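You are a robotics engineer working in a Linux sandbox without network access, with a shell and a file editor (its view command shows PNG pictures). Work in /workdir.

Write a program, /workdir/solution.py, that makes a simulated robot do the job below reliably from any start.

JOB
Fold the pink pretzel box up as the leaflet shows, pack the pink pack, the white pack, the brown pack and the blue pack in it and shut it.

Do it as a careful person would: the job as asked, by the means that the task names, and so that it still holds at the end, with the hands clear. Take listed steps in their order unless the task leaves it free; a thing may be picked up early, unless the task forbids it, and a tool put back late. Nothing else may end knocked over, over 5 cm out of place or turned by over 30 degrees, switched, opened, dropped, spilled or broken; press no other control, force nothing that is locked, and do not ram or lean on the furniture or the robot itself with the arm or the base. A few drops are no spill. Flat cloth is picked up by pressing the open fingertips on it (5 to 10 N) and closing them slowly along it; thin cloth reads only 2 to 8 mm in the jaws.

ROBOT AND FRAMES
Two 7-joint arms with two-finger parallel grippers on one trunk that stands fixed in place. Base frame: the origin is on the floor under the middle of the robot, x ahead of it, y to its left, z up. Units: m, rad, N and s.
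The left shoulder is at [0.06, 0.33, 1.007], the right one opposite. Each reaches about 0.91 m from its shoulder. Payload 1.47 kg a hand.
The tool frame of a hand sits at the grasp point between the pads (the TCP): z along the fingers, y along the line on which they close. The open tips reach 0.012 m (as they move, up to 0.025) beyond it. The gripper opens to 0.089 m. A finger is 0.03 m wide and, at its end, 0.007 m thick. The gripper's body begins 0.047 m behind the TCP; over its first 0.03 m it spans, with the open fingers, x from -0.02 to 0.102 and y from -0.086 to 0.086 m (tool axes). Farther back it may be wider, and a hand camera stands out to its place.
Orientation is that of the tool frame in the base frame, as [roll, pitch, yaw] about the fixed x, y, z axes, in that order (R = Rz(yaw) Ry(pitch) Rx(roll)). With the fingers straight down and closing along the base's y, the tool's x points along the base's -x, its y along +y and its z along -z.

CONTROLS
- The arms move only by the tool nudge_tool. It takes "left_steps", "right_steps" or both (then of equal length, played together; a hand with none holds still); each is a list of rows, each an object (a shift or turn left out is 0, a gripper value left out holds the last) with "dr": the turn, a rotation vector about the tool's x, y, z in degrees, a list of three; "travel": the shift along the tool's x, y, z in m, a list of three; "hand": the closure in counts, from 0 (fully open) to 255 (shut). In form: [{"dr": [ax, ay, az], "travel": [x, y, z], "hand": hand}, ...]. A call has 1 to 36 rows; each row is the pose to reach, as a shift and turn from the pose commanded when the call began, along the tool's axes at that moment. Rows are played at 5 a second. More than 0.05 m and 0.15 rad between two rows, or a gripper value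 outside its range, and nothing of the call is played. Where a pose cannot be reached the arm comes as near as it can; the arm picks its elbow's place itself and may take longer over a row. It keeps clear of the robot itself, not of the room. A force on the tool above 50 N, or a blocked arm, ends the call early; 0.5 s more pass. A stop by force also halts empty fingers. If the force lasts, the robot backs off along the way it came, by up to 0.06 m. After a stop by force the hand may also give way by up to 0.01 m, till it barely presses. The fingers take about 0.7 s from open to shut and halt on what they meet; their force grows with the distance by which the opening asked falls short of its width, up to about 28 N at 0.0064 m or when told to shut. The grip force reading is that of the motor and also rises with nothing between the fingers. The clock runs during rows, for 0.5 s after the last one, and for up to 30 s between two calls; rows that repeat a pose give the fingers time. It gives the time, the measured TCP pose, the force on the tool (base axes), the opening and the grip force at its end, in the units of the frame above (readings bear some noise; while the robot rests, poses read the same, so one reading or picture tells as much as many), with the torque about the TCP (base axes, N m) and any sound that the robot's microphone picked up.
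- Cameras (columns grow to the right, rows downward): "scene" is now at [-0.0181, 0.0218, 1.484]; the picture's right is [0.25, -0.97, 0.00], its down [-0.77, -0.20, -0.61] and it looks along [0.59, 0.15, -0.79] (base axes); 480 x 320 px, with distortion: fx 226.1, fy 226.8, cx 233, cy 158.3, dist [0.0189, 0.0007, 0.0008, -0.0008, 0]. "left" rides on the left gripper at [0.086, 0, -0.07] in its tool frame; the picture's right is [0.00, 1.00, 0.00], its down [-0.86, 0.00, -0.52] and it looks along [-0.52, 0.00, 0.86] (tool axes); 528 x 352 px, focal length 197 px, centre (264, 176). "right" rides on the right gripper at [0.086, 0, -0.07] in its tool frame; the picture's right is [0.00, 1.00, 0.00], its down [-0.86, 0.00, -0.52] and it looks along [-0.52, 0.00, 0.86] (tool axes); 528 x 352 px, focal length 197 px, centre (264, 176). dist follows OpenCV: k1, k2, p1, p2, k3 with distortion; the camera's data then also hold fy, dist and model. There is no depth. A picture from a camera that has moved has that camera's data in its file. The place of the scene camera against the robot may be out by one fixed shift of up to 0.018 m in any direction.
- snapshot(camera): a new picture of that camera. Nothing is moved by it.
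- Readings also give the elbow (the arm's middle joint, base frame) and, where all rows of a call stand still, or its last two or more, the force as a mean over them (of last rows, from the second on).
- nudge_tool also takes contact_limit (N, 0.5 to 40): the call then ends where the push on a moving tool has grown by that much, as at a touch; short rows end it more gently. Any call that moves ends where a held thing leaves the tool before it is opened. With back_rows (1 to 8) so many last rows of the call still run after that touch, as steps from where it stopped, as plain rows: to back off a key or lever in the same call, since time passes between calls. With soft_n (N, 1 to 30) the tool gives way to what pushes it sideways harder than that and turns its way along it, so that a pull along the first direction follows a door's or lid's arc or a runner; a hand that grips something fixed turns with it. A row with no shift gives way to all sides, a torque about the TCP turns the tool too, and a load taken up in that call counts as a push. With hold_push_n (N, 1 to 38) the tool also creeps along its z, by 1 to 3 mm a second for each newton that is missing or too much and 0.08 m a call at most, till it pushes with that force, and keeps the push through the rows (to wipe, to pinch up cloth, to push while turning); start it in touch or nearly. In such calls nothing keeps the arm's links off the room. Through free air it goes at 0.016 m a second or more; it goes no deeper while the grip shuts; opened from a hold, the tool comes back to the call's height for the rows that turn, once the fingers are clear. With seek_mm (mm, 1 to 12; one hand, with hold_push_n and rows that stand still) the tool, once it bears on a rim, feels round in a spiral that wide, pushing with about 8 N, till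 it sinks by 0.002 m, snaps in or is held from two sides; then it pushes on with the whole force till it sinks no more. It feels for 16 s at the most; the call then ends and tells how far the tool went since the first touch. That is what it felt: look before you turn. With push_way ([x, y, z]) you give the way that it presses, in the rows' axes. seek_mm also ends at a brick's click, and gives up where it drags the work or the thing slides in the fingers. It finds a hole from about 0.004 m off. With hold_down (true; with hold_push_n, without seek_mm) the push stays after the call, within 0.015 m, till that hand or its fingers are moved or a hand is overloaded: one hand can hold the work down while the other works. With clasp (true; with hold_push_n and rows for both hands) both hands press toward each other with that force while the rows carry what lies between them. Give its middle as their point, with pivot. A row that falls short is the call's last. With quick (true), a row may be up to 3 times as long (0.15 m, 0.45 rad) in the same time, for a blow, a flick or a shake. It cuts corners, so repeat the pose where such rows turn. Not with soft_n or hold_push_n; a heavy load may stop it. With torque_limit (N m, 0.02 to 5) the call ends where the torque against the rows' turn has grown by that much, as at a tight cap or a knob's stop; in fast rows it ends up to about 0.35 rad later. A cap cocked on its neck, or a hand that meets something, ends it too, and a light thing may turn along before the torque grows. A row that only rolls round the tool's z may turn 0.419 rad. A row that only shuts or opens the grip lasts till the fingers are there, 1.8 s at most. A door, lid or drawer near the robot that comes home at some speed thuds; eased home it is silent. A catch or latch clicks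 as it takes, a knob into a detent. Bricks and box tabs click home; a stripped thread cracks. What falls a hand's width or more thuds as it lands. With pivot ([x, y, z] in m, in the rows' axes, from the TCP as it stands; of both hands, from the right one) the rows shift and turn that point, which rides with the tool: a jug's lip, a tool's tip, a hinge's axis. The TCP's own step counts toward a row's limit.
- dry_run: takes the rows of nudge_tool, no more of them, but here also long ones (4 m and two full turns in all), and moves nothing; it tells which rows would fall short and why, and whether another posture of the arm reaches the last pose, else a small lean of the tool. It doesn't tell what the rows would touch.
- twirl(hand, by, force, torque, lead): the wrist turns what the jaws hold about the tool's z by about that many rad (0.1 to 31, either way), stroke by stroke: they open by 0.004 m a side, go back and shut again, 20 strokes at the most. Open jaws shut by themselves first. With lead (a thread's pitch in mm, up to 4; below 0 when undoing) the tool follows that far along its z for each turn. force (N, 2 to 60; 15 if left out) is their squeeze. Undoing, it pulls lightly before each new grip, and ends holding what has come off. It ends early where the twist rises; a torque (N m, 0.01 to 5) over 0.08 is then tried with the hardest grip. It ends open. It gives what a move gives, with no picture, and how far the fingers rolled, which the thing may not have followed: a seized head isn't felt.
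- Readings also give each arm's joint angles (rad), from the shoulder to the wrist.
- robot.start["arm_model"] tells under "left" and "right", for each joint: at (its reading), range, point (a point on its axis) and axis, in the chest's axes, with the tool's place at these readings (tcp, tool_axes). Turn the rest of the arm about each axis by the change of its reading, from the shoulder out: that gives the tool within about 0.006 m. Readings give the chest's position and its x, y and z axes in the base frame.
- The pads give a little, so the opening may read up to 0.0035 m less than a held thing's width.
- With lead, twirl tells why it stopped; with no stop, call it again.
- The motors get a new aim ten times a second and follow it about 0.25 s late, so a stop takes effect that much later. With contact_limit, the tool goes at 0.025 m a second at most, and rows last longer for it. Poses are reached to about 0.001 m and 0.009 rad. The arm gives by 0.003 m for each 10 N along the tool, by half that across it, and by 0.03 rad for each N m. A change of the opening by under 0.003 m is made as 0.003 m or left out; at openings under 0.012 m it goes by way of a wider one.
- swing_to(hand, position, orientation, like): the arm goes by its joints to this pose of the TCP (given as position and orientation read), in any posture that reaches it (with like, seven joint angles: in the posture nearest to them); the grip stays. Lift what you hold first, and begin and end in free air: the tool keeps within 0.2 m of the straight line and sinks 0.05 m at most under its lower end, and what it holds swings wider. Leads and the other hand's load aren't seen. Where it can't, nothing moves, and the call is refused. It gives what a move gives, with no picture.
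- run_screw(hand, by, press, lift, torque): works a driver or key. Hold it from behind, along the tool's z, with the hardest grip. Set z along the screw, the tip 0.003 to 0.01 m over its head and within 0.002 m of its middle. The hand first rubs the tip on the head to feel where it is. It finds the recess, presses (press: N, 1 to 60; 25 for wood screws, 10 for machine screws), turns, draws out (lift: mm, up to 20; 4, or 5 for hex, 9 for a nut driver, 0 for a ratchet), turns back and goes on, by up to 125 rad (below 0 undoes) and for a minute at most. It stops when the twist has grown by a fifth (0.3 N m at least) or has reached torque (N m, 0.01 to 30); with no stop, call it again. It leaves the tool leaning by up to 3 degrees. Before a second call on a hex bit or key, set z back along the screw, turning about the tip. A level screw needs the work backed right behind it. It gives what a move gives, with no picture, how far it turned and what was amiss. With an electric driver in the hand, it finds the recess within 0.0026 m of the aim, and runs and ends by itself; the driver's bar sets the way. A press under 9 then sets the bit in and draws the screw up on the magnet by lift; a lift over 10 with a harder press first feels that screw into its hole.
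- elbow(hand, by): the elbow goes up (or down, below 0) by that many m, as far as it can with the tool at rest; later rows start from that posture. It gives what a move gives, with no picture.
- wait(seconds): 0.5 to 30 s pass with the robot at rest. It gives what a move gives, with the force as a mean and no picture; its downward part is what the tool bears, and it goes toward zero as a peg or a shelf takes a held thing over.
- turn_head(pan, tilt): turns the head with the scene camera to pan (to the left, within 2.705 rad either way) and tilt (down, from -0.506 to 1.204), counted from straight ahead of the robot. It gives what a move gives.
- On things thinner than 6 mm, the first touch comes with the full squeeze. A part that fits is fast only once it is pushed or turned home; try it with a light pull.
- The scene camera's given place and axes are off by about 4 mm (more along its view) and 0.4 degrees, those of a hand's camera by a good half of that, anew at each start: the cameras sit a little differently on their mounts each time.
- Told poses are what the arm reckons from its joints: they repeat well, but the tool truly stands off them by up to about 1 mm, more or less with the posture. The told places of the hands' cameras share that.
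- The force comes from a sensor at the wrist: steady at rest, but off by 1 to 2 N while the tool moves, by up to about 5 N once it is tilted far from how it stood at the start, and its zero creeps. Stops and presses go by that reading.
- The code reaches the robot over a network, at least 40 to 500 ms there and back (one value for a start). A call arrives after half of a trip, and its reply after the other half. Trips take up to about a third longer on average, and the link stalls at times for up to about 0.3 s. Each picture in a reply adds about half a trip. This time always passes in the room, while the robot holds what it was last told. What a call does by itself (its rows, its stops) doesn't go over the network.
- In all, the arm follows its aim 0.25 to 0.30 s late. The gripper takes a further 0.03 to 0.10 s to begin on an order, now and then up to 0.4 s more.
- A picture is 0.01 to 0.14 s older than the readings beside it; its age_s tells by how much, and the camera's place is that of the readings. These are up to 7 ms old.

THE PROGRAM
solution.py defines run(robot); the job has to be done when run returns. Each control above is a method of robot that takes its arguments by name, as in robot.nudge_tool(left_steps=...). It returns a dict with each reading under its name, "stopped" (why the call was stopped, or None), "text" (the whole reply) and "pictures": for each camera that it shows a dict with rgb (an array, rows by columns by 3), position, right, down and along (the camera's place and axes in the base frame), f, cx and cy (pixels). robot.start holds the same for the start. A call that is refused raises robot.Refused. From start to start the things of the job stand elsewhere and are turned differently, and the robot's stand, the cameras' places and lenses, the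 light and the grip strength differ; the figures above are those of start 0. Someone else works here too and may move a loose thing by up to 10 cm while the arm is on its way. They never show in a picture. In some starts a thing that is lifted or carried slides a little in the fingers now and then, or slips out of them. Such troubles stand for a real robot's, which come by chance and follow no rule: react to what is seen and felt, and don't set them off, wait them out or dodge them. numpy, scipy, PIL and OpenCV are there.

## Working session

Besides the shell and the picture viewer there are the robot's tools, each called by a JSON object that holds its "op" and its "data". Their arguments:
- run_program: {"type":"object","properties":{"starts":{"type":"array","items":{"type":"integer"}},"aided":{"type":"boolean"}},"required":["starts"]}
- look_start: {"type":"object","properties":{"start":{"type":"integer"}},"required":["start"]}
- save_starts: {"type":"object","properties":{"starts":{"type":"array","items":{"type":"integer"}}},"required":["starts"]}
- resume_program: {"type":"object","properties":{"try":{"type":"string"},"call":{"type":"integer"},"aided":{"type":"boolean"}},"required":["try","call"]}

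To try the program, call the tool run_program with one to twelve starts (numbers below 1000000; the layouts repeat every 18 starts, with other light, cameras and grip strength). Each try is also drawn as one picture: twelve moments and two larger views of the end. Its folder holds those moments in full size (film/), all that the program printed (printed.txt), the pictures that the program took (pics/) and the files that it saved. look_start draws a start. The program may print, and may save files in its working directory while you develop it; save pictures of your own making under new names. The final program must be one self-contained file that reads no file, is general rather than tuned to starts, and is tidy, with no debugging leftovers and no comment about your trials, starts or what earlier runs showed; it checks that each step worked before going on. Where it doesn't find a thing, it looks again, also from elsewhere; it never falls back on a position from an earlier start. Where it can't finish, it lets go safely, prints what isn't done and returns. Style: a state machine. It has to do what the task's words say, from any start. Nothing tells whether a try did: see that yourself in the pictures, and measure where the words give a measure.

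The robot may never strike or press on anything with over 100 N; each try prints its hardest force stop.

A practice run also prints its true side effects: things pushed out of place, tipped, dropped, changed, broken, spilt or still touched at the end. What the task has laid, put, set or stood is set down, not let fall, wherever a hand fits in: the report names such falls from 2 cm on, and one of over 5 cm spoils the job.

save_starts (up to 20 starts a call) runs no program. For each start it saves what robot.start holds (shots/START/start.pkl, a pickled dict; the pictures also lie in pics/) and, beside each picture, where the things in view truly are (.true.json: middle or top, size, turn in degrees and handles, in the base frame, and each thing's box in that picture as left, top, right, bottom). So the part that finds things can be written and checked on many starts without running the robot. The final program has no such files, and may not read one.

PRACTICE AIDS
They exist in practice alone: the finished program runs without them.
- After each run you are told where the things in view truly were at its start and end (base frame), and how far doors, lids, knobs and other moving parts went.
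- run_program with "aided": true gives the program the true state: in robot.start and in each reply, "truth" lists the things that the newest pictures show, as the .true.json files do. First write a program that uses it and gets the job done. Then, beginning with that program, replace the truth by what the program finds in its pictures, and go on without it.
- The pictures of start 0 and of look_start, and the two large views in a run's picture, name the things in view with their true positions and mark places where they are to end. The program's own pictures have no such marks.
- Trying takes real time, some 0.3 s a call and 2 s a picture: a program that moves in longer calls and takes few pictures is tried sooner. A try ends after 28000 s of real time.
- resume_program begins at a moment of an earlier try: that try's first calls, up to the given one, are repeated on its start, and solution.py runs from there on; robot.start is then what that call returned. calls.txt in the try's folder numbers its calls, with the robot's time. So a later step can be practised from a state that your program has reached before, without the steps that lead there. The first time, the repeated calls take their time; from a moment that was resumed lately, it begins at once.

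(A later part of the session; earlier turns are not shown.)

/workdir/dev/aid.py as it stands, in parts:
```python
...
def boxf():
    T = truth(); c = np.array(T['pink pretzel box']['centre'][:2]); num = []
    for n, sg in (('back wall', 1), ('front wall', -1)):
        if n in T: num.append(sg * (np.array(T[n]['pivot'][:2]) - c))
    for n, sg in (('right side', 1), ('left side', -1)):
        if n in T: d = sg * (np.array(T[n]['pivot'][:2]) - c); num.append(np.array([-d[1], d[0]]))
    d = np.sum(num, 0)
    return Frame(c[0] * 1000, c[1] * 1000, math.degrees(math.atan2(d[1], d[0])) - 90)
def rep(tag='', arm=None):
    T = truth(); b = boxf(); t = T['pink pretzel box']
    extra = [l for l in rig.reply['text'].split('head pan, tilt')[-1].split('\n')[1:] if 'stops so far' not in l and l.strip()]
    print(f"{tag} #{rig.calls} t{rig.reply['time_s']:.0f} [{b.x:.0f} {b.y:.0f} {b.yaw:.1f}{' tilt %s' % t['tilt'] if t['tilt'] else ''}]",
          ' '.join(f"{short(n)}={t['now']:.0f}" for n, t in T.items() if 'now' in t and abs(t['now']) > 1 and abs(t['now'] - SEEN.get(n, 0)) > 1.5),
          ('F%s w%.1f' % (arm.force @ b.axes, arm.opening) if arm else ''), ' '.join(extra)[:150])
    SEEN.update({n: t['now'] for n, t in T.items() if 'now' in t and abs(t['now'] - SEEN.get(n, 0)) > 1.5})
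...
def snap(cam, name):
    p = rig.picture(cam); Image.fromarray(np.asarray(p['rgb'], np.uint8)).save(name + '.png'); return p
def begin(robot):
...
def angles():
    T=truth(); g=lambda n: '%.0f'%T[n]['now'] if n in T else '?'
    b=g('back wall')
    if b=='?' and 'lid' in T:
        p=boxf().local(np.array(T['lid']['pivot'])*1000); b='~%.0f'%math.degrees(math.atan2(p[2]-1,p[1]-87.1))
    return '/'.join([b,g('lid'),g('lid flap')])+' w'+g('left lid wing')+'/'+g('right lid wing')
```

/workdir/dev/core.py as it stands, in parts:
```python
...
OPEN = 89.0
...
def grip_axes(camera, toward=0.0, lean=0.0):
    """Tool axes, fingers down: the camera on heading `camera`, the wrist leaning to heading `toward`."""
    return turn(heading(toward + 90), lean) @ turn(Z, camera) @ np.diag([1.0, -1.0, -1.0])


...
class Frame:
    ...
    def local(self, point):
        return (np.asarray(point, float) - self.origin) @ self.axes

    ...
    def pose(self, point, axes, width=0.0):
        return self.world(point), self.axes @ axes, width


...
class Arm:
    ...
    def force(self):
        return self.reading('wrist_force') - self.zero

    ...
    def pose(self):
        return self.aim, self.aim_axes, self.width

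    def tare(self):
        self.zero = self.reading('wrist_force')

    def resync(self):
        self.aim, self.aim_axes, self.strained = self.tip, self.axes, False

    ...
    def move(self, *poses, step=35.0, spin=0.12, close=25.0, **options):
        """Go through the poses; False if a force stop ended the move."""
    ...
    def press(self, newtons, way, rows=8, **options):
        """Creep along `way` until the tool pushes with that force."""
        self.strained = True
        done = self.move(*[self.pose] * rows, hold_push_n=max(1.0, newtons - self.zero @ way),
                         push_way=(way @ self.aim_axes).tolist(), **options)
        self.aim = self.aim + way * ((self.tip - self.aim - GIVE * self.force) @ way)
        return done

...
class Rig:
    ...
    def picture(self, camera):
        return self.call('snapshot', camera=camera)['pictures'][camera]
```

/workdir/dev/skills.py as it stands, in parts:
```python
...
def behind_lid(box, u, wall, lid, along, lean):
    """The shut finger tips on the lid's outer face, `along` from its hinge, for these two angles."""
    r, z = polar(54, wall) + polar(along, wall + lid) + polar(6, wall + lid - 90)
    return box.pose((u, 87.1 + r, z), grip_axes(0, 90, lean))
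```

```bash
cd /workdir && wc -l dev/*.py && cat dev/core.py
```

```text
   51 dev/aid.py
  140 dev/base.py
  196 dev/core.py
   19 dev/geo.py
   23 dev/kin.py
   22 dev/maps.py
   11 dev/mont.py
   11 dev/off.py
   16 dev/ortho.py
  171 dev/sim.py
  230 dev/skills.py
   44 dev/t1.py
   21 dev/t2.py
  955 total
import math
import re

import cv2
import numpy as np
from scipy.spatial.transform import Rotation

X, Y, Z = np.eye(3)
HANDS = ('left', 'right')
TABLE = 740.0
OPEN = 89.0
GIVE = 0.55


def turn(axis, degrees):
    return Rotation.from_rotvec(np.asarray(axis, float) * math.radians(degrees)).as_matrix()


def heading(degrees):
    return turn(Z, degrees) @ X


def grip_axes(camera, toward=0.0, lean=0.0):
    """Tool axes, fingers down: the camera on heading `camera`, the wrist leaning to heading `toward`."""
    return turn(heading(toward + 90), lean) @ turn(Z, camera) @ np.diag([1.0, -1.0, -1.0])


def tip_reach(width):
    """How far the finger tips stand out beyond the TCP; they swing on an arc."""
    return -30.0 + math.sqrt(55.0 ** 2 - (width / 2 - 9.0) ** 2) + 0.2


class Frame:
    """A place on the table: x, y in mm and a heading in degrees."""

    def __init__(self, x, y, yaw):
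        self.x, self.y, self.yaw = x, y, yaw
        self.origin, self.axes = np.array([x, y, TABLE]), turn(Z, yaw)

    def world(self, point):
        return self.origin + np.asarray(point, float) @ self.axes.T

    def local(self, point):
        return (np.asarray(point, float) - self.origin) @ self.axes

    def child(self, u, v, yaw):
        return Frame(*self.world((u, v, 0))[:2], self.yaw + yaw)

    def pose(self, point, axes, width=0.0):
        return self.world(point), self.axes @ axes, width


class Kinematics:
    def __init__(self, start, hand):
        model, chest = start['arm_model'][hand], np.array(start['chest position'])
        self.rest = np.array(model['at'])
        self.points = (np.array(model['point']) + chest) * 1000
        self.axes = np.array(model['axis']) / np.linalg.norm(model['axis'], axis=1)[:, None]
        self.tcp = (np.array(model['tcp']) + chest) * 1000
        self.tool = np.array(model['tool_axes']).T
        self.sign = -1 if hand == 'left' else 1

    def forward(self, q):
        turns = Rotation.from_rotvec(self.axes * (q - self.rest)[:, None]).as_matrix()
        R, t, points, axes = np.eye(3), np.zeros(3), np.empty((7, 3)), np.empty((7, 3))
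        for i in range(7):
            points[i], axes[i] = R @ self.points[i] + t, R @ self.axes[i]
            t, R = t + R @ (self.points[i] - turns[i] @ self.points[i]), R @ turns[i]
        return R @ self.tcp + t, R @ self.tool, points, axes

    def inverse(self, tcp, tool):
        """Joint angles with the elbow up, and the distance in mm by which they miss."""
        bearing = math.atan2(tcp[1] - self.points[0][1], tcp[0] - self.points[0][0])
        q = np.array([self.sign * bearing, 0.3, 0.0, 1.8, 0.0, 1.0, 0.0])
        roll = self.forward(q)[1].T @ tool
        q[6] = self.sign * math.atan2(roll[1, 0] - roll[0, 1], roll[0, 0] + roll[1, 1])
        free = [0, 1, 3, 4, 5, 6]
        for _ in range(60):
            t, R, points, axes = self.forward(q)
            miss = np.r_[tcp - t, 300 * Rotation.from_matrix(tool @ R.T).as_rotvec()]
            if np.linalg.norm(miss) < 0.2:
                break
            J = np.vstack([np.cross(axes, t - points).T, 300 * axes.T])[:, free]
            dq = np.linalg.solve(J.T @ J + 400 * np.eye(6), J.T @ miss)
            q[free] += dq / max(1, np.abs(dq).max() / 0.4)
        q[6] = (q[6] + math.pi) % (2 * math.pi) - math.pi
        return q, np.linalg.norm(miss)


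class Arm:
    """One arm. A pose is (point midway between the finger tips in mm, tool axes, opening in mm)."""

    def __init__(self, rig, hand):
        self.rig, self.hand = rig, hand
        self.kinematics = Kinematics(rig.robot.start, hand) if 'arm_model' in rig.robot.start else None
        self.width, self.zero = self.opening, np.zeros(3)
        self.resync()

    def reading(self, name):
        return np.array(self.rig.reply[self.hand + '_' + name])

    @property
    def axes(self):
        return Rotation.from_euler('xyz', self.reading('orientation')).as_matrix()

    @property
    def opening(self):
        return float(self.reading('width')) * 1000

    @property
    def tip(self):
        return self.reading('position') * 1000 + self.axes[:, 2] * tip_reach(self.width)

    @property
    def force(self):
        return self.reading('wrist_force') - self.zero

    @property
    def pose(self):
        return self.aim, self.aim_axes, self.width

    def tare(self):
        self.zero = self.reading('wrist_force')

    def resync(self):
        self.aim, self.aim_axes, self.strained = self.tip, self.axes, False

    def shifted(self, by, width=None):
        return self.aim + by, self.aim_axes, self.width if width is None else width

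    def rows(self, poses):
        tcp0 = self.aim - self.aim_axes[:, 2] * tip_reach(self.width)
        return [{'travel': ((tip - R[:, 2] * tip_reach(width) - tcp0) @ self.aim_axes / 1000).tolist(),
                 'dr': Rotation.from_matrix(self.aim_axes.T @ R).as_rotvec(degrees=True).tolist(),
                 'hand': int(round(255 * max(0.0, 1 - width / OPEN)))} for tip, R, width in poses]

    def subdivide(self, poses, step, spin, close):
        out, (p0, R0, w0) = [], self.pose
        for p1, R1, w1 in poses:
            twist = Rotation.from_matrix(R0.T @ R1).as_rotvec()
            angle = np.linalg.norm(twist)
            n = math.ceil(max(1, np.linalg.norm(p1 - p0) / step, angle / spin, abs(w1 - w0) / close))
            out += [(p0 + (p1 - p0) * k, R0 @ Rotation.from_rotvec(twist * k).as_matrix(), w0 + (w1 - w0) * k)
                    for k in np.arange(1, n + 1) / n]
            p0, R0, w0 = p1, R1, w1
        return out

    def move(self, *poses, step=35.0, spin=0.12, close=25.0, **options):
        """Go through the poses; False if a force stop ended the move."""
        poses = self.subdivide(poses, step, spin, close)
        while poses:
            batch = poses[:36]
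            stopped = self.rig.call('nudge_tool', **{self.hand + '_steps': self.rows(batch)}, **options)['stopped']
            row = re.search(r'row (\d+)', stopped or '')
            played = int(row.group(1)) if row else len(batch)
            self.aim, self.aim_axes, self.width = batch[played - 1]
            if stopped:
                print('  STOP', self.hand, stopped[:70])
                self.resync()
                if 'left the tool' not in stopped:
                    return False
                played = min(played, max(len(poses) - 1, 1))
            elif not self.strained and np.linalg.norm(self.tip - self.aim) > 4 + np.linalg.norm(self.force):
                print('  SHORT', self.hand, (self.tip - self.aim).round(1))
                self.resync()
            poses = poses[played:]
        return True

    def press(self, newtons, way, rows=8, **options):
        """Creep along `way` until the tool pushes with that force."""
        self.strained = True
        done = self.move(*[self.pose] * rows, hold_push_n=max(1.0, newtons - self.zero @ way),
                         push_way=(way @ self.aim_axes).tolist(), **options)
        self.aim = self.aim + way * ((self.tip - self.aim - GIVE * self.force) @ way)
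        return done

    def swing(self, pose):
        tip, R, width = pose
        tcp = tip - R[:, 2] * tip_reach(self.width)
        like = self.kinematics.inverse(tcp, R)[0]
        self.rig.call('swing_to', hand=self.hand, position=(tcp / 1000).tolist(),
                      orientation=Rotation.from_matrix(R).as_euler('xyz').tolist(), like=like.tolist())
        self.aim, self.aim_axes, self.strained = tip, R, False


class Rig:
    def __init__(self, robot):
        self.robot, self.reply = robot, robot.start
        self.left, self.right = Arm(self, 'left'), Arm(self, 'right')

    def call(self, control, **arguments):
        self.reply = {**self.reply, **getattr(self.robot, control)(**arguments)}
        return self.reply

    def picture(self, camera):
        return self.call('snapshot', camera=camera)['pictures'][camera]
```

```bash
cd /workdir && cat dev/skills.py && cat dev/aid.py && cat dev/t2.py && cat dev/mk.sh
```

```text
PAD = 15.2


def hold(arm, box, u, v, toward, lean=30.0, camera=0.0, newtons=28):
    """Pin the card to the table with the shut fingers."""
    R = grip_axes(camera, toward, lean)
    over = lambda z: box.pose((u, v, z + 3), R)
    arm.swing(over(110))
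    arm.move(over(22))
    arm.tare()
    arm.move(over(5), step=6)
    for push in (newtons / 2, newtons):
        arm.press(push, -Z)
        arm.move(arm.shifted(arm.force * (0.7, 0.7, 0) * newtons / push))
    arm.press(newtons, -Z, rows=4, hold_down=True)


def let_go(arm):
    tip = arm.tip
    arm.move((tip, arm.aim_axes, arm.width), (tip + Z * 25, arm.aim_axes, arm.width), step=6)
    arm.resync()
    arm.move(arm.shifted(Z * 85))


def against_panel(length, degrees):
    """Where the upright finger's corner stands (out from the hinge, up) when it holds a panel at that angle."""
    cos, sin = math.cos(math.radians(degrees)), math.sin(math.radians(degrees))
    if degrees <= 90:
        overlap = np.interp(degrees, (0, 30, 50, 70, 90), (0, 0, 2, 7, 14))
        return np.array([length * cos + 0.8 * sin, length * sin - overlap])
    return np.array([(length - 14) * cos + 0.8 * sin, (length - 14) * sin + 0.8 - 0.8 * cos])


def outer_pad(hinge, camera, r, z, lean=4.0, width=OPEN):
    """The pose that has the end of the outer finger's pad r out from the hinge and z above the table."""
    return hinge.pose(np.array([r, 0, z]) - turn(Y, lean) @ X * width / 2, grip_axes(camera, 0, lean), width)


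def meet_edge(arm, hinge, camera, length, overhang=False, push=6.0, lean=4.0, seat=True):
    """Press the outer finger's pad against the edge of a flat panel; gives how far the aim lies off that edge."""
    at = lambda r, z: outer_pad(hinge, camera, r, z, lean)
    arm.move(at(length + 7, 18))
    arm.tare()
    if overhang:
        arm.move(at(length + 7, -4), at(length + 3, -4), step=6)
    else:
        arm.move(at(length + 5, 6), at(length + 4, 2), step=6)
        arm.press(3.5, -Z)
    arm.press(push, hinge.axes @ -X, rows=10)
    if seat and not overhang:
        arm.press(14, -Z)
    off = lambda point: (point - at(length, 0)[0]) @ hinge.axes
    print('   seat', off(arm.tip), off(arm.aim), arm.force @ hinge.axes)
    return np.array([off(arm.aim)[0], off(arm.tip)[2]])


def fold_panel(arm, hinge, camera, length, last, overhang=False, narrow=OPEN):
    """Carry the edge of a flat panel up by friction and push the panel over. `hinge` has x along the panel."""
    lean = 6 if overhang else 4
    at = lambda r, z: outer_pad(hinge, camera, r, z, lean, np.interp(r, (-20, 15), (narrow, OPEN)))
    offset = meet_edge(arm, hinge, camera, length, overhang, lean=lean)
    if not arm.move(*[at(*against_panel(length, a) + offset * np.interp(a, (45, 100), (1, 0)))
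                      for a in np.r_[0:40:4.5, 44:last:8, last]]):
        raise RuntimeError('stopped')
    force = arm.force @ hinge.axes
    arm.move(*[at(*against_panel(length, a)) for a in np.arange(last, 85, -15)], at(14, length - 5), at(16, length + 25))
    arm.resync()
    return offset, force


def fold_ear(arm, box, su, sv, last=168):
    """Sweep an ear round its hinge into the box."""
    R = grip_axes(0)
    def at(degrees, lift=0.0):
        cos, sin = math.cos(math.radians(degrees)), math.sin(math.radians(degrees))
        u = 92 - 42 * sin + np.interp(degrees, (40, 85), (PAD, -PAD))
        z = np.interp(degrees, (20, 90, 150), (12, 30, 22))
        return box.pose((su * u, sv * (84.8 + 42 * cos + 13), z + lift), R)
    arm.move(at(-45, 75))
    arm.move(at(-45), step=20)
    arm.move(*[at(a) for a in np.linspace(-25, last, 22)], step=12)
    yield
    arm.move(at(135), at(120, 65), step=15)


def chain_end(lengths, angles):
    """Where the end of a row of panels lies, out from the first hinge and up."""
    total = np.radians(np.cumsum(angles))
    return np.array([np.dot(lengths, np.cos(total)), np.dot(lengths, np.sin(total))])


def straddle(hinge, camera, wall, inner, along, lean, width=None):
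    """The inner finger's tip on the inner wall, the outer one's on the front wall, for those two headings."""
    top = min(inner - wall - 12, 90)
    tip = chain_end((54, 4.7, along), (wall, top, inner - wall - top))
    tip += 0.8 * np.array([math.sin(math.radians(inner)), 1 - math.cos(math.radians(inner))])
    normal = np.array([math.sin(math.radians(wall)), -math.cos(math.radians(wall))])
    across = np.array([math.cos(math.radians(lean)), -math.sin(math.radians(lean))])
    if width is None:
        width = (0.8 - (tip - (0, 0.8)) @ normal) / (across @ normal)
    return outer_pad(hinge, camera, *(tip + across * width), lean, width)


def roll_front(arm, hinge, camera=90):
    at = lambda r, z, lean=4.0, width=OPEN: outer_pad(hinge, camera, r, z, lean, width)
    arm.move(at(130, 70, 20, 0), at(130, 25, 45, 0), step=20)
    arm.move(at(122, 11, 45, 0), at(90, 12, 45, 0), step=8)
    yield
    for state in ((20, 58, 30, 45, 0), (40, 85, 32, 45, 0), (65, 115, 32, 45, 30), (83, 140, 32, 45, 46), (89, 165, 33, 43), (90, 190, 35, 36), (90, 215, 36, 25), (90, 240, 36, 12), (90, 258, 36, 4), (90, 270, 36, 0)):
        arm.move(straddle(hinge, camera, *state), step=8, close=6)
        yield
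    arm.move(at(8, 18, 0, 22))
    yield
    arm.move(at(8, 90, 0, 22))
    yield


def raise_side(arm, box, su, v):
    """Push a side that has sagged outward upright again."""
    at = lambda u, z: box.pose((su * (u + PAD), v, z), grip_axes(0))
    arm.move(at(124, 85), at(124, 36), step=25)
    arm.move(at(86, 36), at(104, 40), step=10)
    arm.move(at(108, 85))


def hold_ears(arm, box, newtons=16):
    """Press on both back ears: that keeps the sides upright and the box in place."""
    at = lambda z: box.pose((0, 88, z), grip_axes(90), OPEN)
    arm.move(arm.shifted(0 * Z, OPEN))
    arm.swing(at(110))
    arm.move(at(72))
    arm.tare()
    arm.move(at(53), step=4)
    arm.press(newtons, -Z, rows=10)
    arm.move(arm.shifted(arm.force * (GIVE, GIVE, 0)))
    arm.press(newtons, -Z, rows=4, hold_down=True)


def wall_grip(box, z=25.0, width=0.0):
    return box.pose((0, -84.8, z), grip_axes(0), width)


def polar(length, degrees):
    return length * np.array([math.cos(math.radians(degrees)), math.sin(math.radians(degrees))])


def raise_back(arm, box):
    """Scoop the lid up by its overhanging corner, pull the back wall upright by it and lay the lid back."""
    hinge = box.child(-60, 141.1, 90)
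    pad = lambda r, z, lean, width=OPEN: outer_pad(hinge, -90, r, z, lean, width)
    grip = lambda point, width=0.0, side=0.0: hinge.pose((point[0], side, point[1]), grip_axes(-90), width)
    top = lambda wall, lid: polar(54, wall) - (54, 0) + polar(178, lid)
    arm.swing(pad(222, 90, 20))
    arm.move(pad(222, 20, 20))
    arm.tare()
    arm.move(pad(220, -10, 20), pad(208.5, -10, 20), step=8)
    arm.move(*[pad(*polar(np.interp(a, (0, 40, 90), (208, 200, 195)), a), np.interp(a, (40, 90), (20, 0)))
               for a in range(0, 91, 10)], step=15)
    arm.move(pad(0.8, 190, 0, 8), close=20)
    arm.move(grip((0, 190)))
    yield
    arm.strained = True
    arm.move(*[grip(top(a, np.interp(a, (45, 90), (90, 104)))) for a in range(20, 91, 10)], step=10)
    yield
    arm.press(6, hinge.axes @ turn(Y, -104) @ X, rows=12)
    yield
    flap = lambda wall, lid, width=0.0: grip(polar(54, wall) - (54, 0) + polar(167, lid) + (0, 17), width)
    arm.move(*[flap(*state) for state in ((75, 100), (55, 90), (35, 75), (20, 60), (10, 45), (5, 30), (2, 20))], step=14)
    yield
    arm.move(flap(2, 20, 50), close=12)
    arm.resync()
    arm.move(arm.shifted(Z * 110), step=15)
    yield


def tuck_ear(arm, box, su):
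    """Pinch a back ear flat against its side, so that it stays square."""
    def at(degrees, z=24.0):
        along, across = polar(45, degrees)
        width = across + 5.0
        return box.pose((su * (85.5 - width / 2), 86.5 + along + PAD, z), grip_axes(90), width)
    arm.move(at(60, 85))
    arm.move(at(60), step=15)
    arm.move(*[at(a) for a in range(70, 181, 10)], step=10, close=8)
    yield
    arm.move(*[at(a) for a in (160, 130, 100, 80)], at(80, 85), step=15, close=15)


def fold_flap(arm, box):
    """Push the half raised flap over onto the lid."""
    hinge = box.child(-30, 308, 90)
    at = lambda r, z: outer_pad(hinge, -90, r, z, 4, np.interp(r, (-20, 15), (40, OPEN)))
    arm.swing(at(60, 90))
    arm.move(at(60, 10), step=15)
    arm.move(at(40, 12), *[at(*against_panel(45, a) - (0, 6 * (a < 85))) for a in np.r_[50:175:8, 175]], step=8)
    arm.move(*[at(*against_panel(45, a)) for a in range(160, 85, -15)], at(14, 40), at(16, 80))


def pick(arm, pack, offset=0.0):
    """Grip a pack across its width; `pack` has x along it."""
    at = lambda z, width: pack.pose((-offset, 0, z), grip_axes(0), width)
    arm.swing(at(110, arm.width))
    arm.move(at(40, 76), close=40)
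    arm.move(at(10, 76), step=12)
    arm.move(at(10, 49), at(10, 49), close=10)
    yield
    arm.move(at(120, 49))


def place(arm, spot, offset=0.0, push=0.0):
    """Set the pack down at `spot` and push it that far to the spot's right."""
    at = lambda side, z, width: spot.pose((-offset, side, z), grip_axes(0), width)
    arm.swing(at(0, 120, arm.width))
    arm.move(at(0, 35, arm.width))
    arm.move(at(0, 11.5, arm.width), step=7)
    yield
    arm.move(at(0, 11.5, 58), at(0, 11.5, 58), at(0, 40, 58), step=12)
    if push:
        side = math.copysign(1, push)
        arm.move(at(-side * 10, 60, 30), at(-side * 46, 45, 0), at(-side * 46, 9, 0), step=15)
        arm.move(at(push - side * 39.5, 9, 0), at(push - side * 46, 9, 0), step=6)
    arm.move(arm.shifted(Z * (TABLE + 120 - arm.aim[2])))


def behind_lid(box, u, wall, lid, along, lean):
    """The shut finger tips on the lid's outer face, `along` from its hinge, for these two angles."""
    r, z = polar(54, wall) + polar(along, wall + lid) + polar(6, wall + lid - 90)
    return box.pose((u, 87.1 + r, z), grip_axes(0, 90, lean))
from PIL import Image
np.set_printoptions(suppress=True, precision=1)
def short(n): return ''.join(w[0] for w in n.split())
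def truth():
    return {t['name'].replace('pink pretzel box ', ''): t for t in rig.reply.get('truth', [])}
def boxf():
    T = truth(); c = np.array(T['pink pretzel box']['centre'][:2]); num = []
    for n, sg in (('back wall', 1), ('front wall', -1)):
        if n in T: num.append(sg * (np.array(T[n]['pivot'][:2]) - c))
    for n, sg in (('right side', 1), ('left side', -1)):
        if n in T: d = sg * (np.array(T[n]['pivot'][:2]) - c); num.append(np.array([-d[1], d[0]]))
    d = np.sum(num, 0)
    return Frame(c[0] * 1000, c[1] * 1000, math.degrees(math.atan2(d[1], d[0])) - 90)
def rep(tag='', arm=None):
    T = truth(); b = boxf(); t = T['pink pretzel box']
    extra = [l for l in rig.reply['text'].split('head pan, tilt')[-1].split('\n')[1:] if 'stops so far' not in l and l.strip()]
    print(f"{tag} #{rig.calls} t{rig.reply['time_s']:.0f} [{b.x:.0f} {b.y:.0f} {b.yaw:.1f}{' tilt %s' % t['tilt'] if t['tilt'] else ''}]",
          ' '.join(f"{short(n)}={t['now']:.0f}" for n, t in T.items() if 'now' in t and abs(t['now']) > 1 and abs(t['now'] - SEEN.get(n, 0)) > 1.5),
          ('F%s w%.1f' % (arm.force @ b.axes, arm.opening) if arm else ''), ' '.join(extra)[:150])
    SEEN.update({n: t['now'] for n, t in T.items() if 'now' in t and abs(t['now'] - SEEN.get(n, 0)) > 1.5})
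SEEN = {}
def snap(cam, name):
    p = rig.picture(cam); Image.fromarray(np.asarray(p['rgb'], np.uint8)).save(name + '.png'); return p
def begin(robot):
    global rig, L, R
    import pickle
    if 'arm_model' not in robot.start:
        robot.start['arm_model'] = ARM_MODEL
    rig = Rig(robot); L, R = rig.left, rig.right; rig.calls = 0
    call = rig.call
    def counted(*a, **k):
        rig.calls += 1; return call(*a, **k)
    rig.call = counted
    rig.picture('scene')
    return rig, L, R
ARM_MODEL = {'left': {'at': [0.70494, -0.13334, 0.01641, 1.85965, 0.00192, 1.41494, -2.4206], 'range': [[-3.05433, 3.05433], [-2.02458, 2.05949], [-3.05433, 3.05433], [-0.05236, 3.15905], [-3.05433, 3.05433], [-1.65806, 3.10669], [-3.05433, 3.05433]], 'point': [[0.06, 0.33, 0.0], [0.06, 0.33, 0.0], [0.0303, 0.3552, 0.2904], [0.0694, 0.3209, 0.2974], [0.3325, 0.0895, 0.3209], [0.3325, 0.0895, 0.3209], [0.3896, 0.0393, 0.224]], 'axis': [[0.0, 0.0, -1.0], [0.648, 0.7616, 0.0], [0.1013, -0.0862, -0.9911], [0.6603, 0.751, 0.0022], [-0.7422, 0.6521, 0.1548], [0.6601, 0.7512, 0.0002], [-0.0005, 0.0002, 1.0]], 'slides': [False, False, False, False, False, False, False], 'tcp': [0.3897, 0.0393, 0.0742], 'tool_axes': [[-1.0, 0.0, -0.0005], [0.0, 1.0, -0.0002], [0.0005, -0.0002, -1.0]]}, 'right': {'at': [1.27357, -0.78959, -0.71192, 2.19894, -0.48276, 1.59104, -2.42618], 'range': [[-3.05433, 3.05433], [-2.02458, 2.05949], [-3.05433, 3.05433], [-0.05236, 3.15905], [-3.05433, 3.05433], [-1.65806, 3.10669], [-3.05433, 3.05433]], 'point': [[0.06, -0.33, 0.0], [0.06, -0.33, 0.0], [-0.0009, -0.5289, 0.2063], [0.04, -0.5122, 0.2345], [0.3208, -0.3154, 0.3104], [0.3208, -0.3154, 0.3104], [0.3782, -0.2655, 0.2135]], 'axis': [[0.0, 0.0, 1.0], [-0.9561, 0.2929, 0.0], [-0.208, -0.6789, 0.7041], [-0.5891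, 0.6616, 0.4639], [0.754, 0.6565, 0.0212], [-0.6567, 0.7542, -0.0002], [0.0009, 0.0005, -1.0]], 'slides': [False, False, False, False, False, False, False], 'tcp': [0.3784, -0.2654, 0.0637], 'tool_axes': [[-1.0, -0.001, -0.0009], [-0.001, 1.0, 0.0005], [0.0009, 0.0005, -1.0]]}}
def trace(frame):
    """print tip and force in that frame after each move"""
    move = getattr(Arm, 'plain', Arm.move); Arm.plain = move
    def traced(self, *a, **k):
        out = move(self, *a, **k)
        if frame: print('    ', self.hand[0], frame.local(self.tip), 'F', self.force @ frame.axes, rig.reply['stopped'] or '', ' '.join(f"{short(n)}={t['now']:.0f}" for n, t in truth().items() if 'now' in t and abs(t['now'] - SEEN.get(n, 0)) > 1))
        return out
    Arm.move = traced

def angles():
    T=truth(); g=lambda n: '%.0f'%T[n]['now'] if n in T else '?'
    b=g('back wall')
    if b=='?' and 'lid' in T:
        p=boxf().local(np.array(T['lid']['pivot'])*1000); b='~%.0f'%math.degrees(math.atan2(p[2]-1,p[1]-87.1))
    return '/'.join([b,g('lid'),g('lid flap')])+' w'+g('left lid wing')+'/'+g('right lid wing')
def packf(n):
    t=truth()[n+' pack']; return Frame(t['centre'][0]*1000,t['centre'][1]*1000,(t['yaw']+90+90)%180-90)
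def run(robot):
    rig,L,R=begin(robot)
    B=boxf(); rep('start'); L.width=OPEN; R.width=0; L.resync(); R.resync()
    P={n:packf(n) for n in ('pink','white','brown','blue')}
    for n,(u,v,yaw,off,push) in zip(P,((22,-33,90,0,-23),(-34,-21,0,0,-23),(-22,39,90,0,23),(26,48,0,20,0))):
        for _ in pick(R,P[n],off): print(n,'w %.1f f %.1f'%(R.opening,R.reading('grasp_force')),end=' ')
        rig.call('wait',seconds=.6); print('weight',R.reading('mean force'),end=' ')
        for _ in place(R,B.child(u,v,yaw),off,push): print('F',R.force,end=' ')
        rig.call('wait',seconds=.6); print('empty',R.reading('mean force'))
        rig.picture('right'); B=boxf(); t=truth()[n+' pack']; print('   ',B.local(np.array(t['centre'])*1000),t['yaw']-B.yaw); 
    snap('right','a'); rep('packed')
    stop=lambda v,z: B.pose((0,v,z),grip_axes(270,270,20),OPEN)
    R.move(R.shifted(0*Z,OPEN)); R.swing(stop(-115,110)); R.move(stop(-115,35),stop(-103.5,35),step=15); rep('stop',R)
    L.move(L.shifted(0*Z,0)); at=lambda r,z: B.pose((-68,87.1+r,z),grip_axes(0,90,35))
    L.swing(at(240,90)); L.move(at(240,20)); L.tare(); L.move(at(238,-12),at(222,-12),step=8); rep('under',L)
    for s in ((-68,0,10,160,35),(-68,5,25,152,35),(-60,15,45,148,40),(-30,25,65,140,40),(0,45,45,90,42),(0,70,30,50,42),(0,90,25,35,35),(0,90,45,35,25),(0,90,60,40,15),(0,90,72,45,10),(0,90,80,50,5),(0,90,86,55,0)):
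        L.move(behind_lid(B,*s),step=12); rig.picture('right'); rep(str(s[1:4])+angles(),L)
        if np.linalg.norm(L.force)>12: break
    snap('right','b'); snap('scene','c')
#!/bin/bash
cd /workdir; cat dev/core.py dev/skills.py dev/aid.py "$@" > solution.py; python3 -c "import ast;ast.parse(open('solution.py').read())"
```

```bash
cd /workdir && ls runs/040_start7 runs/040_start7/* | head -80; tail -60 runs/040_start7/printed.txt
```

```text
runs/040_start7/a.png
runs/040_start7/b.png
runs/040_start7/c.png
runs/040_start7/calls.txt
runs/040_start7/film.png
runs/040_start7/printed.txt
runs/040_start7/solution.py

runs/040_start7:
a.png
b.png
c.png
calls.txt
film
film.png
pics
printed.txt
solution.py

runs/040_start7/film:
00_232s.png
01_245s.png
02_272s.png
03_288s.png
04_321s.png
05_340s.png
06_372s.png
07_372s.png
08_414s.png
09_437s.png
10_483s.png
11_483s.png

runs/040_start7/pics:
270_scene.json
270_scene.png
271_scene.json
271_scene.png
287_right.json
287_right.png
303_right.json
303_right.png
319_right.json
319_right.png
332_right.json
332_right.png
333_right.json
333_right.png
343_right.json
343_right.png
345_right.json
345_right.png
347_right.json
347_right.png
349_right.json
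349_right.png
351_right.json
351_right.png
353_right.json
353_right.png
355_right.json
355_right.png
356_right.json
356_right.png
357_scene.json
357_scene.png
start #1 t372 [432 54 7.9] llw=90 lf=89 rlw=90 lbe=91 rbe=90 ls=89 rs=90 wt=86  
pink w 52.0 f 5.7 weight [-0.4  0.5 -0.2] F [-0.5  0.2  0. ] empty [-0.5  0.2  0.1]
    [ 44.8 -33.5  12. ] 0.09283729704154098
white w 52.0 f 20.9 weight [-0.4  0.3 -0.3] F [-0.5  0.3 -0.2] empty [-0.4  0.2 -0.1]
    [-33.3 -43.8  12. ] 91.09283729704154
brown w 52.0 f 5.2 weight [-0.6  0.4 -0.3] F [-0.4  0.4  0. ] empty [-0.5  0.4  0.1]
    [-44.3  37.4  12. ] -175.87630211156971
blue w 52.0 f 20.9 weight [-0.4  0.2 -0.1] F [-0.4  0.3  0. ] empty [-0.3  0.1  0.1]
    [25.8 47.9 12. ] -89.8763021115697
packed #60 t457 [432 54 7.9] iw=93  
stop #63 t462 [432 54 7.9] fw=90 rfe=90 F[-0.5  0.1  0. ] w88.7 
under #67 t471 [432 54 8.1] l=3 F[-0.2  0.   0.2] w0.0 
(0, 10, 160)~5/10/89 w90/90 #69 t472 [432 54 8.1] l=10 F[-0.2 -0.3 -0.6] w0.0 
(5, 25, 152)~16/17/89 w90/90 #71 t474 [432 54 8.1] l=17 F[-0.8 -0.8 -0.3] w0.0 
(15, 45, 148)31/26/89 w90/90 #73 t476 [432 54 8.1] l=26 bw=31 F[-0.3 -0.2 -0.2] w0.0 
(25, 65, 140)47/37/89 w90/90 #75 t478 [432 54 8.1] l=37 bw=47 F[-0.7 -0.1 -0.5] w0.0 
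(45, 45, 90)48/41/89 w90/90 #77 t480 [432 54 8.1] l=41 F[-0.1 -0.1  0.4] w0.0 
(70, 30, 50)58/48/89 w90/90 #79 t481 [432 54 7.9] l=48 bw=58 F[-0.  -0.3 -0.1] w0.0 
(90, 25, 35)65/54/89 w89/90 #81 t482 [434 48 7.6] l=54 bw=65 rbe=92 lbe=94 F[-0.4  9.9  9.7] w0.0 
```

View /workdir/runs/040_start7/b.png

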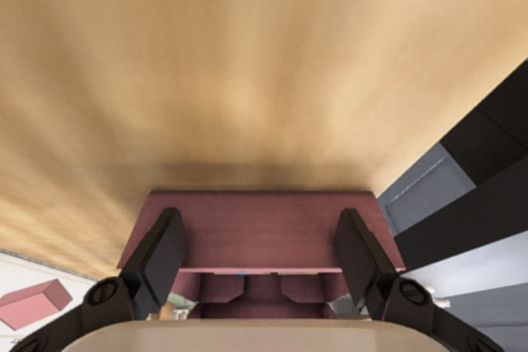

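View /workdir/runs/040_start7/film.png

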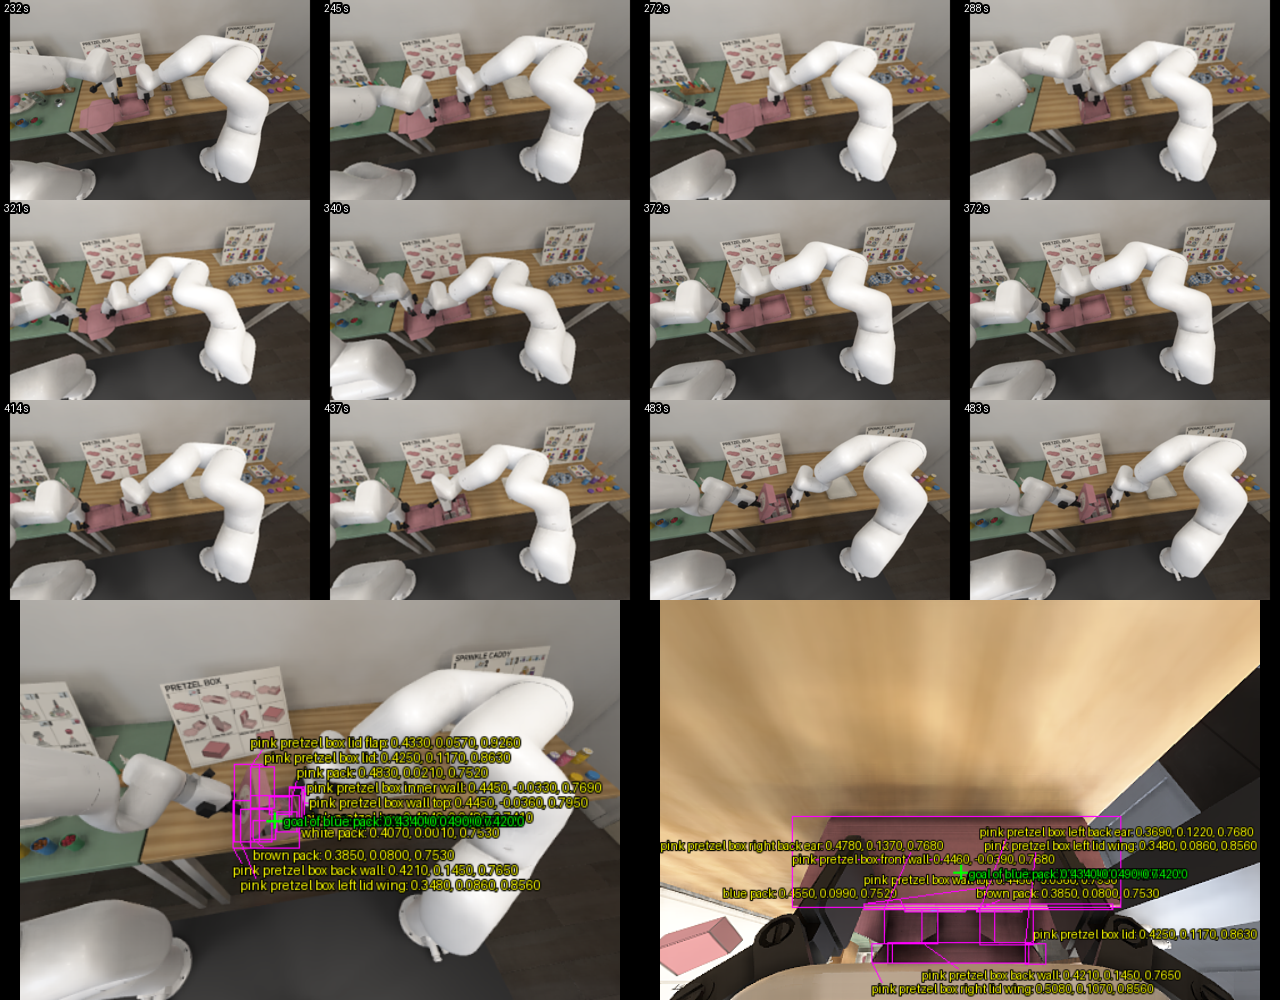

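```bash
cd /workdir && tail -32 runs/040_start7/calls.txt | cut -c1-150
```

```text
273 448.6 s wait
274 450.1 s swing_to
275 451.4 s nudge_tool
276 452.8 s nudge_tool
277 454.4 s nudge_tool
278 455.6 s nudge_tool
279 456.8 s wait
280 456.8 s snapshot
281 456.9 s snapshot
282 458.0 s nudge_tool
283 459.7 s swing_to
284 461.5 s nudge_tool
285 464.1 s nudge_tool
286 467.9 s swing_to
287 468.9 s nudge_tool
288 470.9 s nudge_tool
289 472.1 s nudge_tool
290 472.1 s snapshot
291 473.7 s nudge_tool
292 473.8 s snapshot
293 476.0 s nudge_tool
294 476.1 s snapshot
295 478.3 s nudge_tool
296 478.3 s snapshot
297 479.7 s nudge_tool
298 479.8 s snapshot
299 481.2 s nudge_tool
300 481.3 s snapshot
301 482.5 s nudge_tool
302 482.6 s snapshot
303 482.6 s snapshot
304 482.8 s snapshot
```

```bash
cd /workdir
cat > dev/t2.py <<'E'
def run(robot):
    rig,L,R=begin(robot)
    B=boxf(); rep('start'); L.width=0; R.width=OPEN; L.resync(); R.resync()
    ramp=lambda v,z: B.pose((0,v,z),grip_axes(270,270,12),OPEN)
    R.move(ramp(-110,40),ramp(-110,66),ramp(-95.4,66),step=15); R.tare(); R.move(ramp(-95.4,56),step=4); R.press(12,-Z,hold_down=True); rep('ramp',R); print(B.local(R.tip))
    at=lambda v,z,lean=35: B.pose((0,v,z),grip_axes(0,90,lean))
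    for s in ((135,60),(128,32),(110,33),(94.5,35),(94,50)):
        L.move(at(*s),step=12); rig.picture('right'); rep(str(s)+angles(),L)
    for s in ((0,90,42,12,35),(0,90,52,18,32),(0,90,62,28,28),(0,90,69,45,22),(0,90,74,60,16),(0,90,78,70,12),(0,90,83,75,8)):
        L.move(behind_lid(B,*s),step=6); rig.picture('right'); rep(str(s[1:4])+angles(),L); print('   R',R.force@B.axes)
        if np.linalg.norm(L.force)>12: break
    snap('right','b'); snap('left','a'); snap('scene','c')
E
dev/mk.sh dev/t2.py
```

```text
(no output)
```

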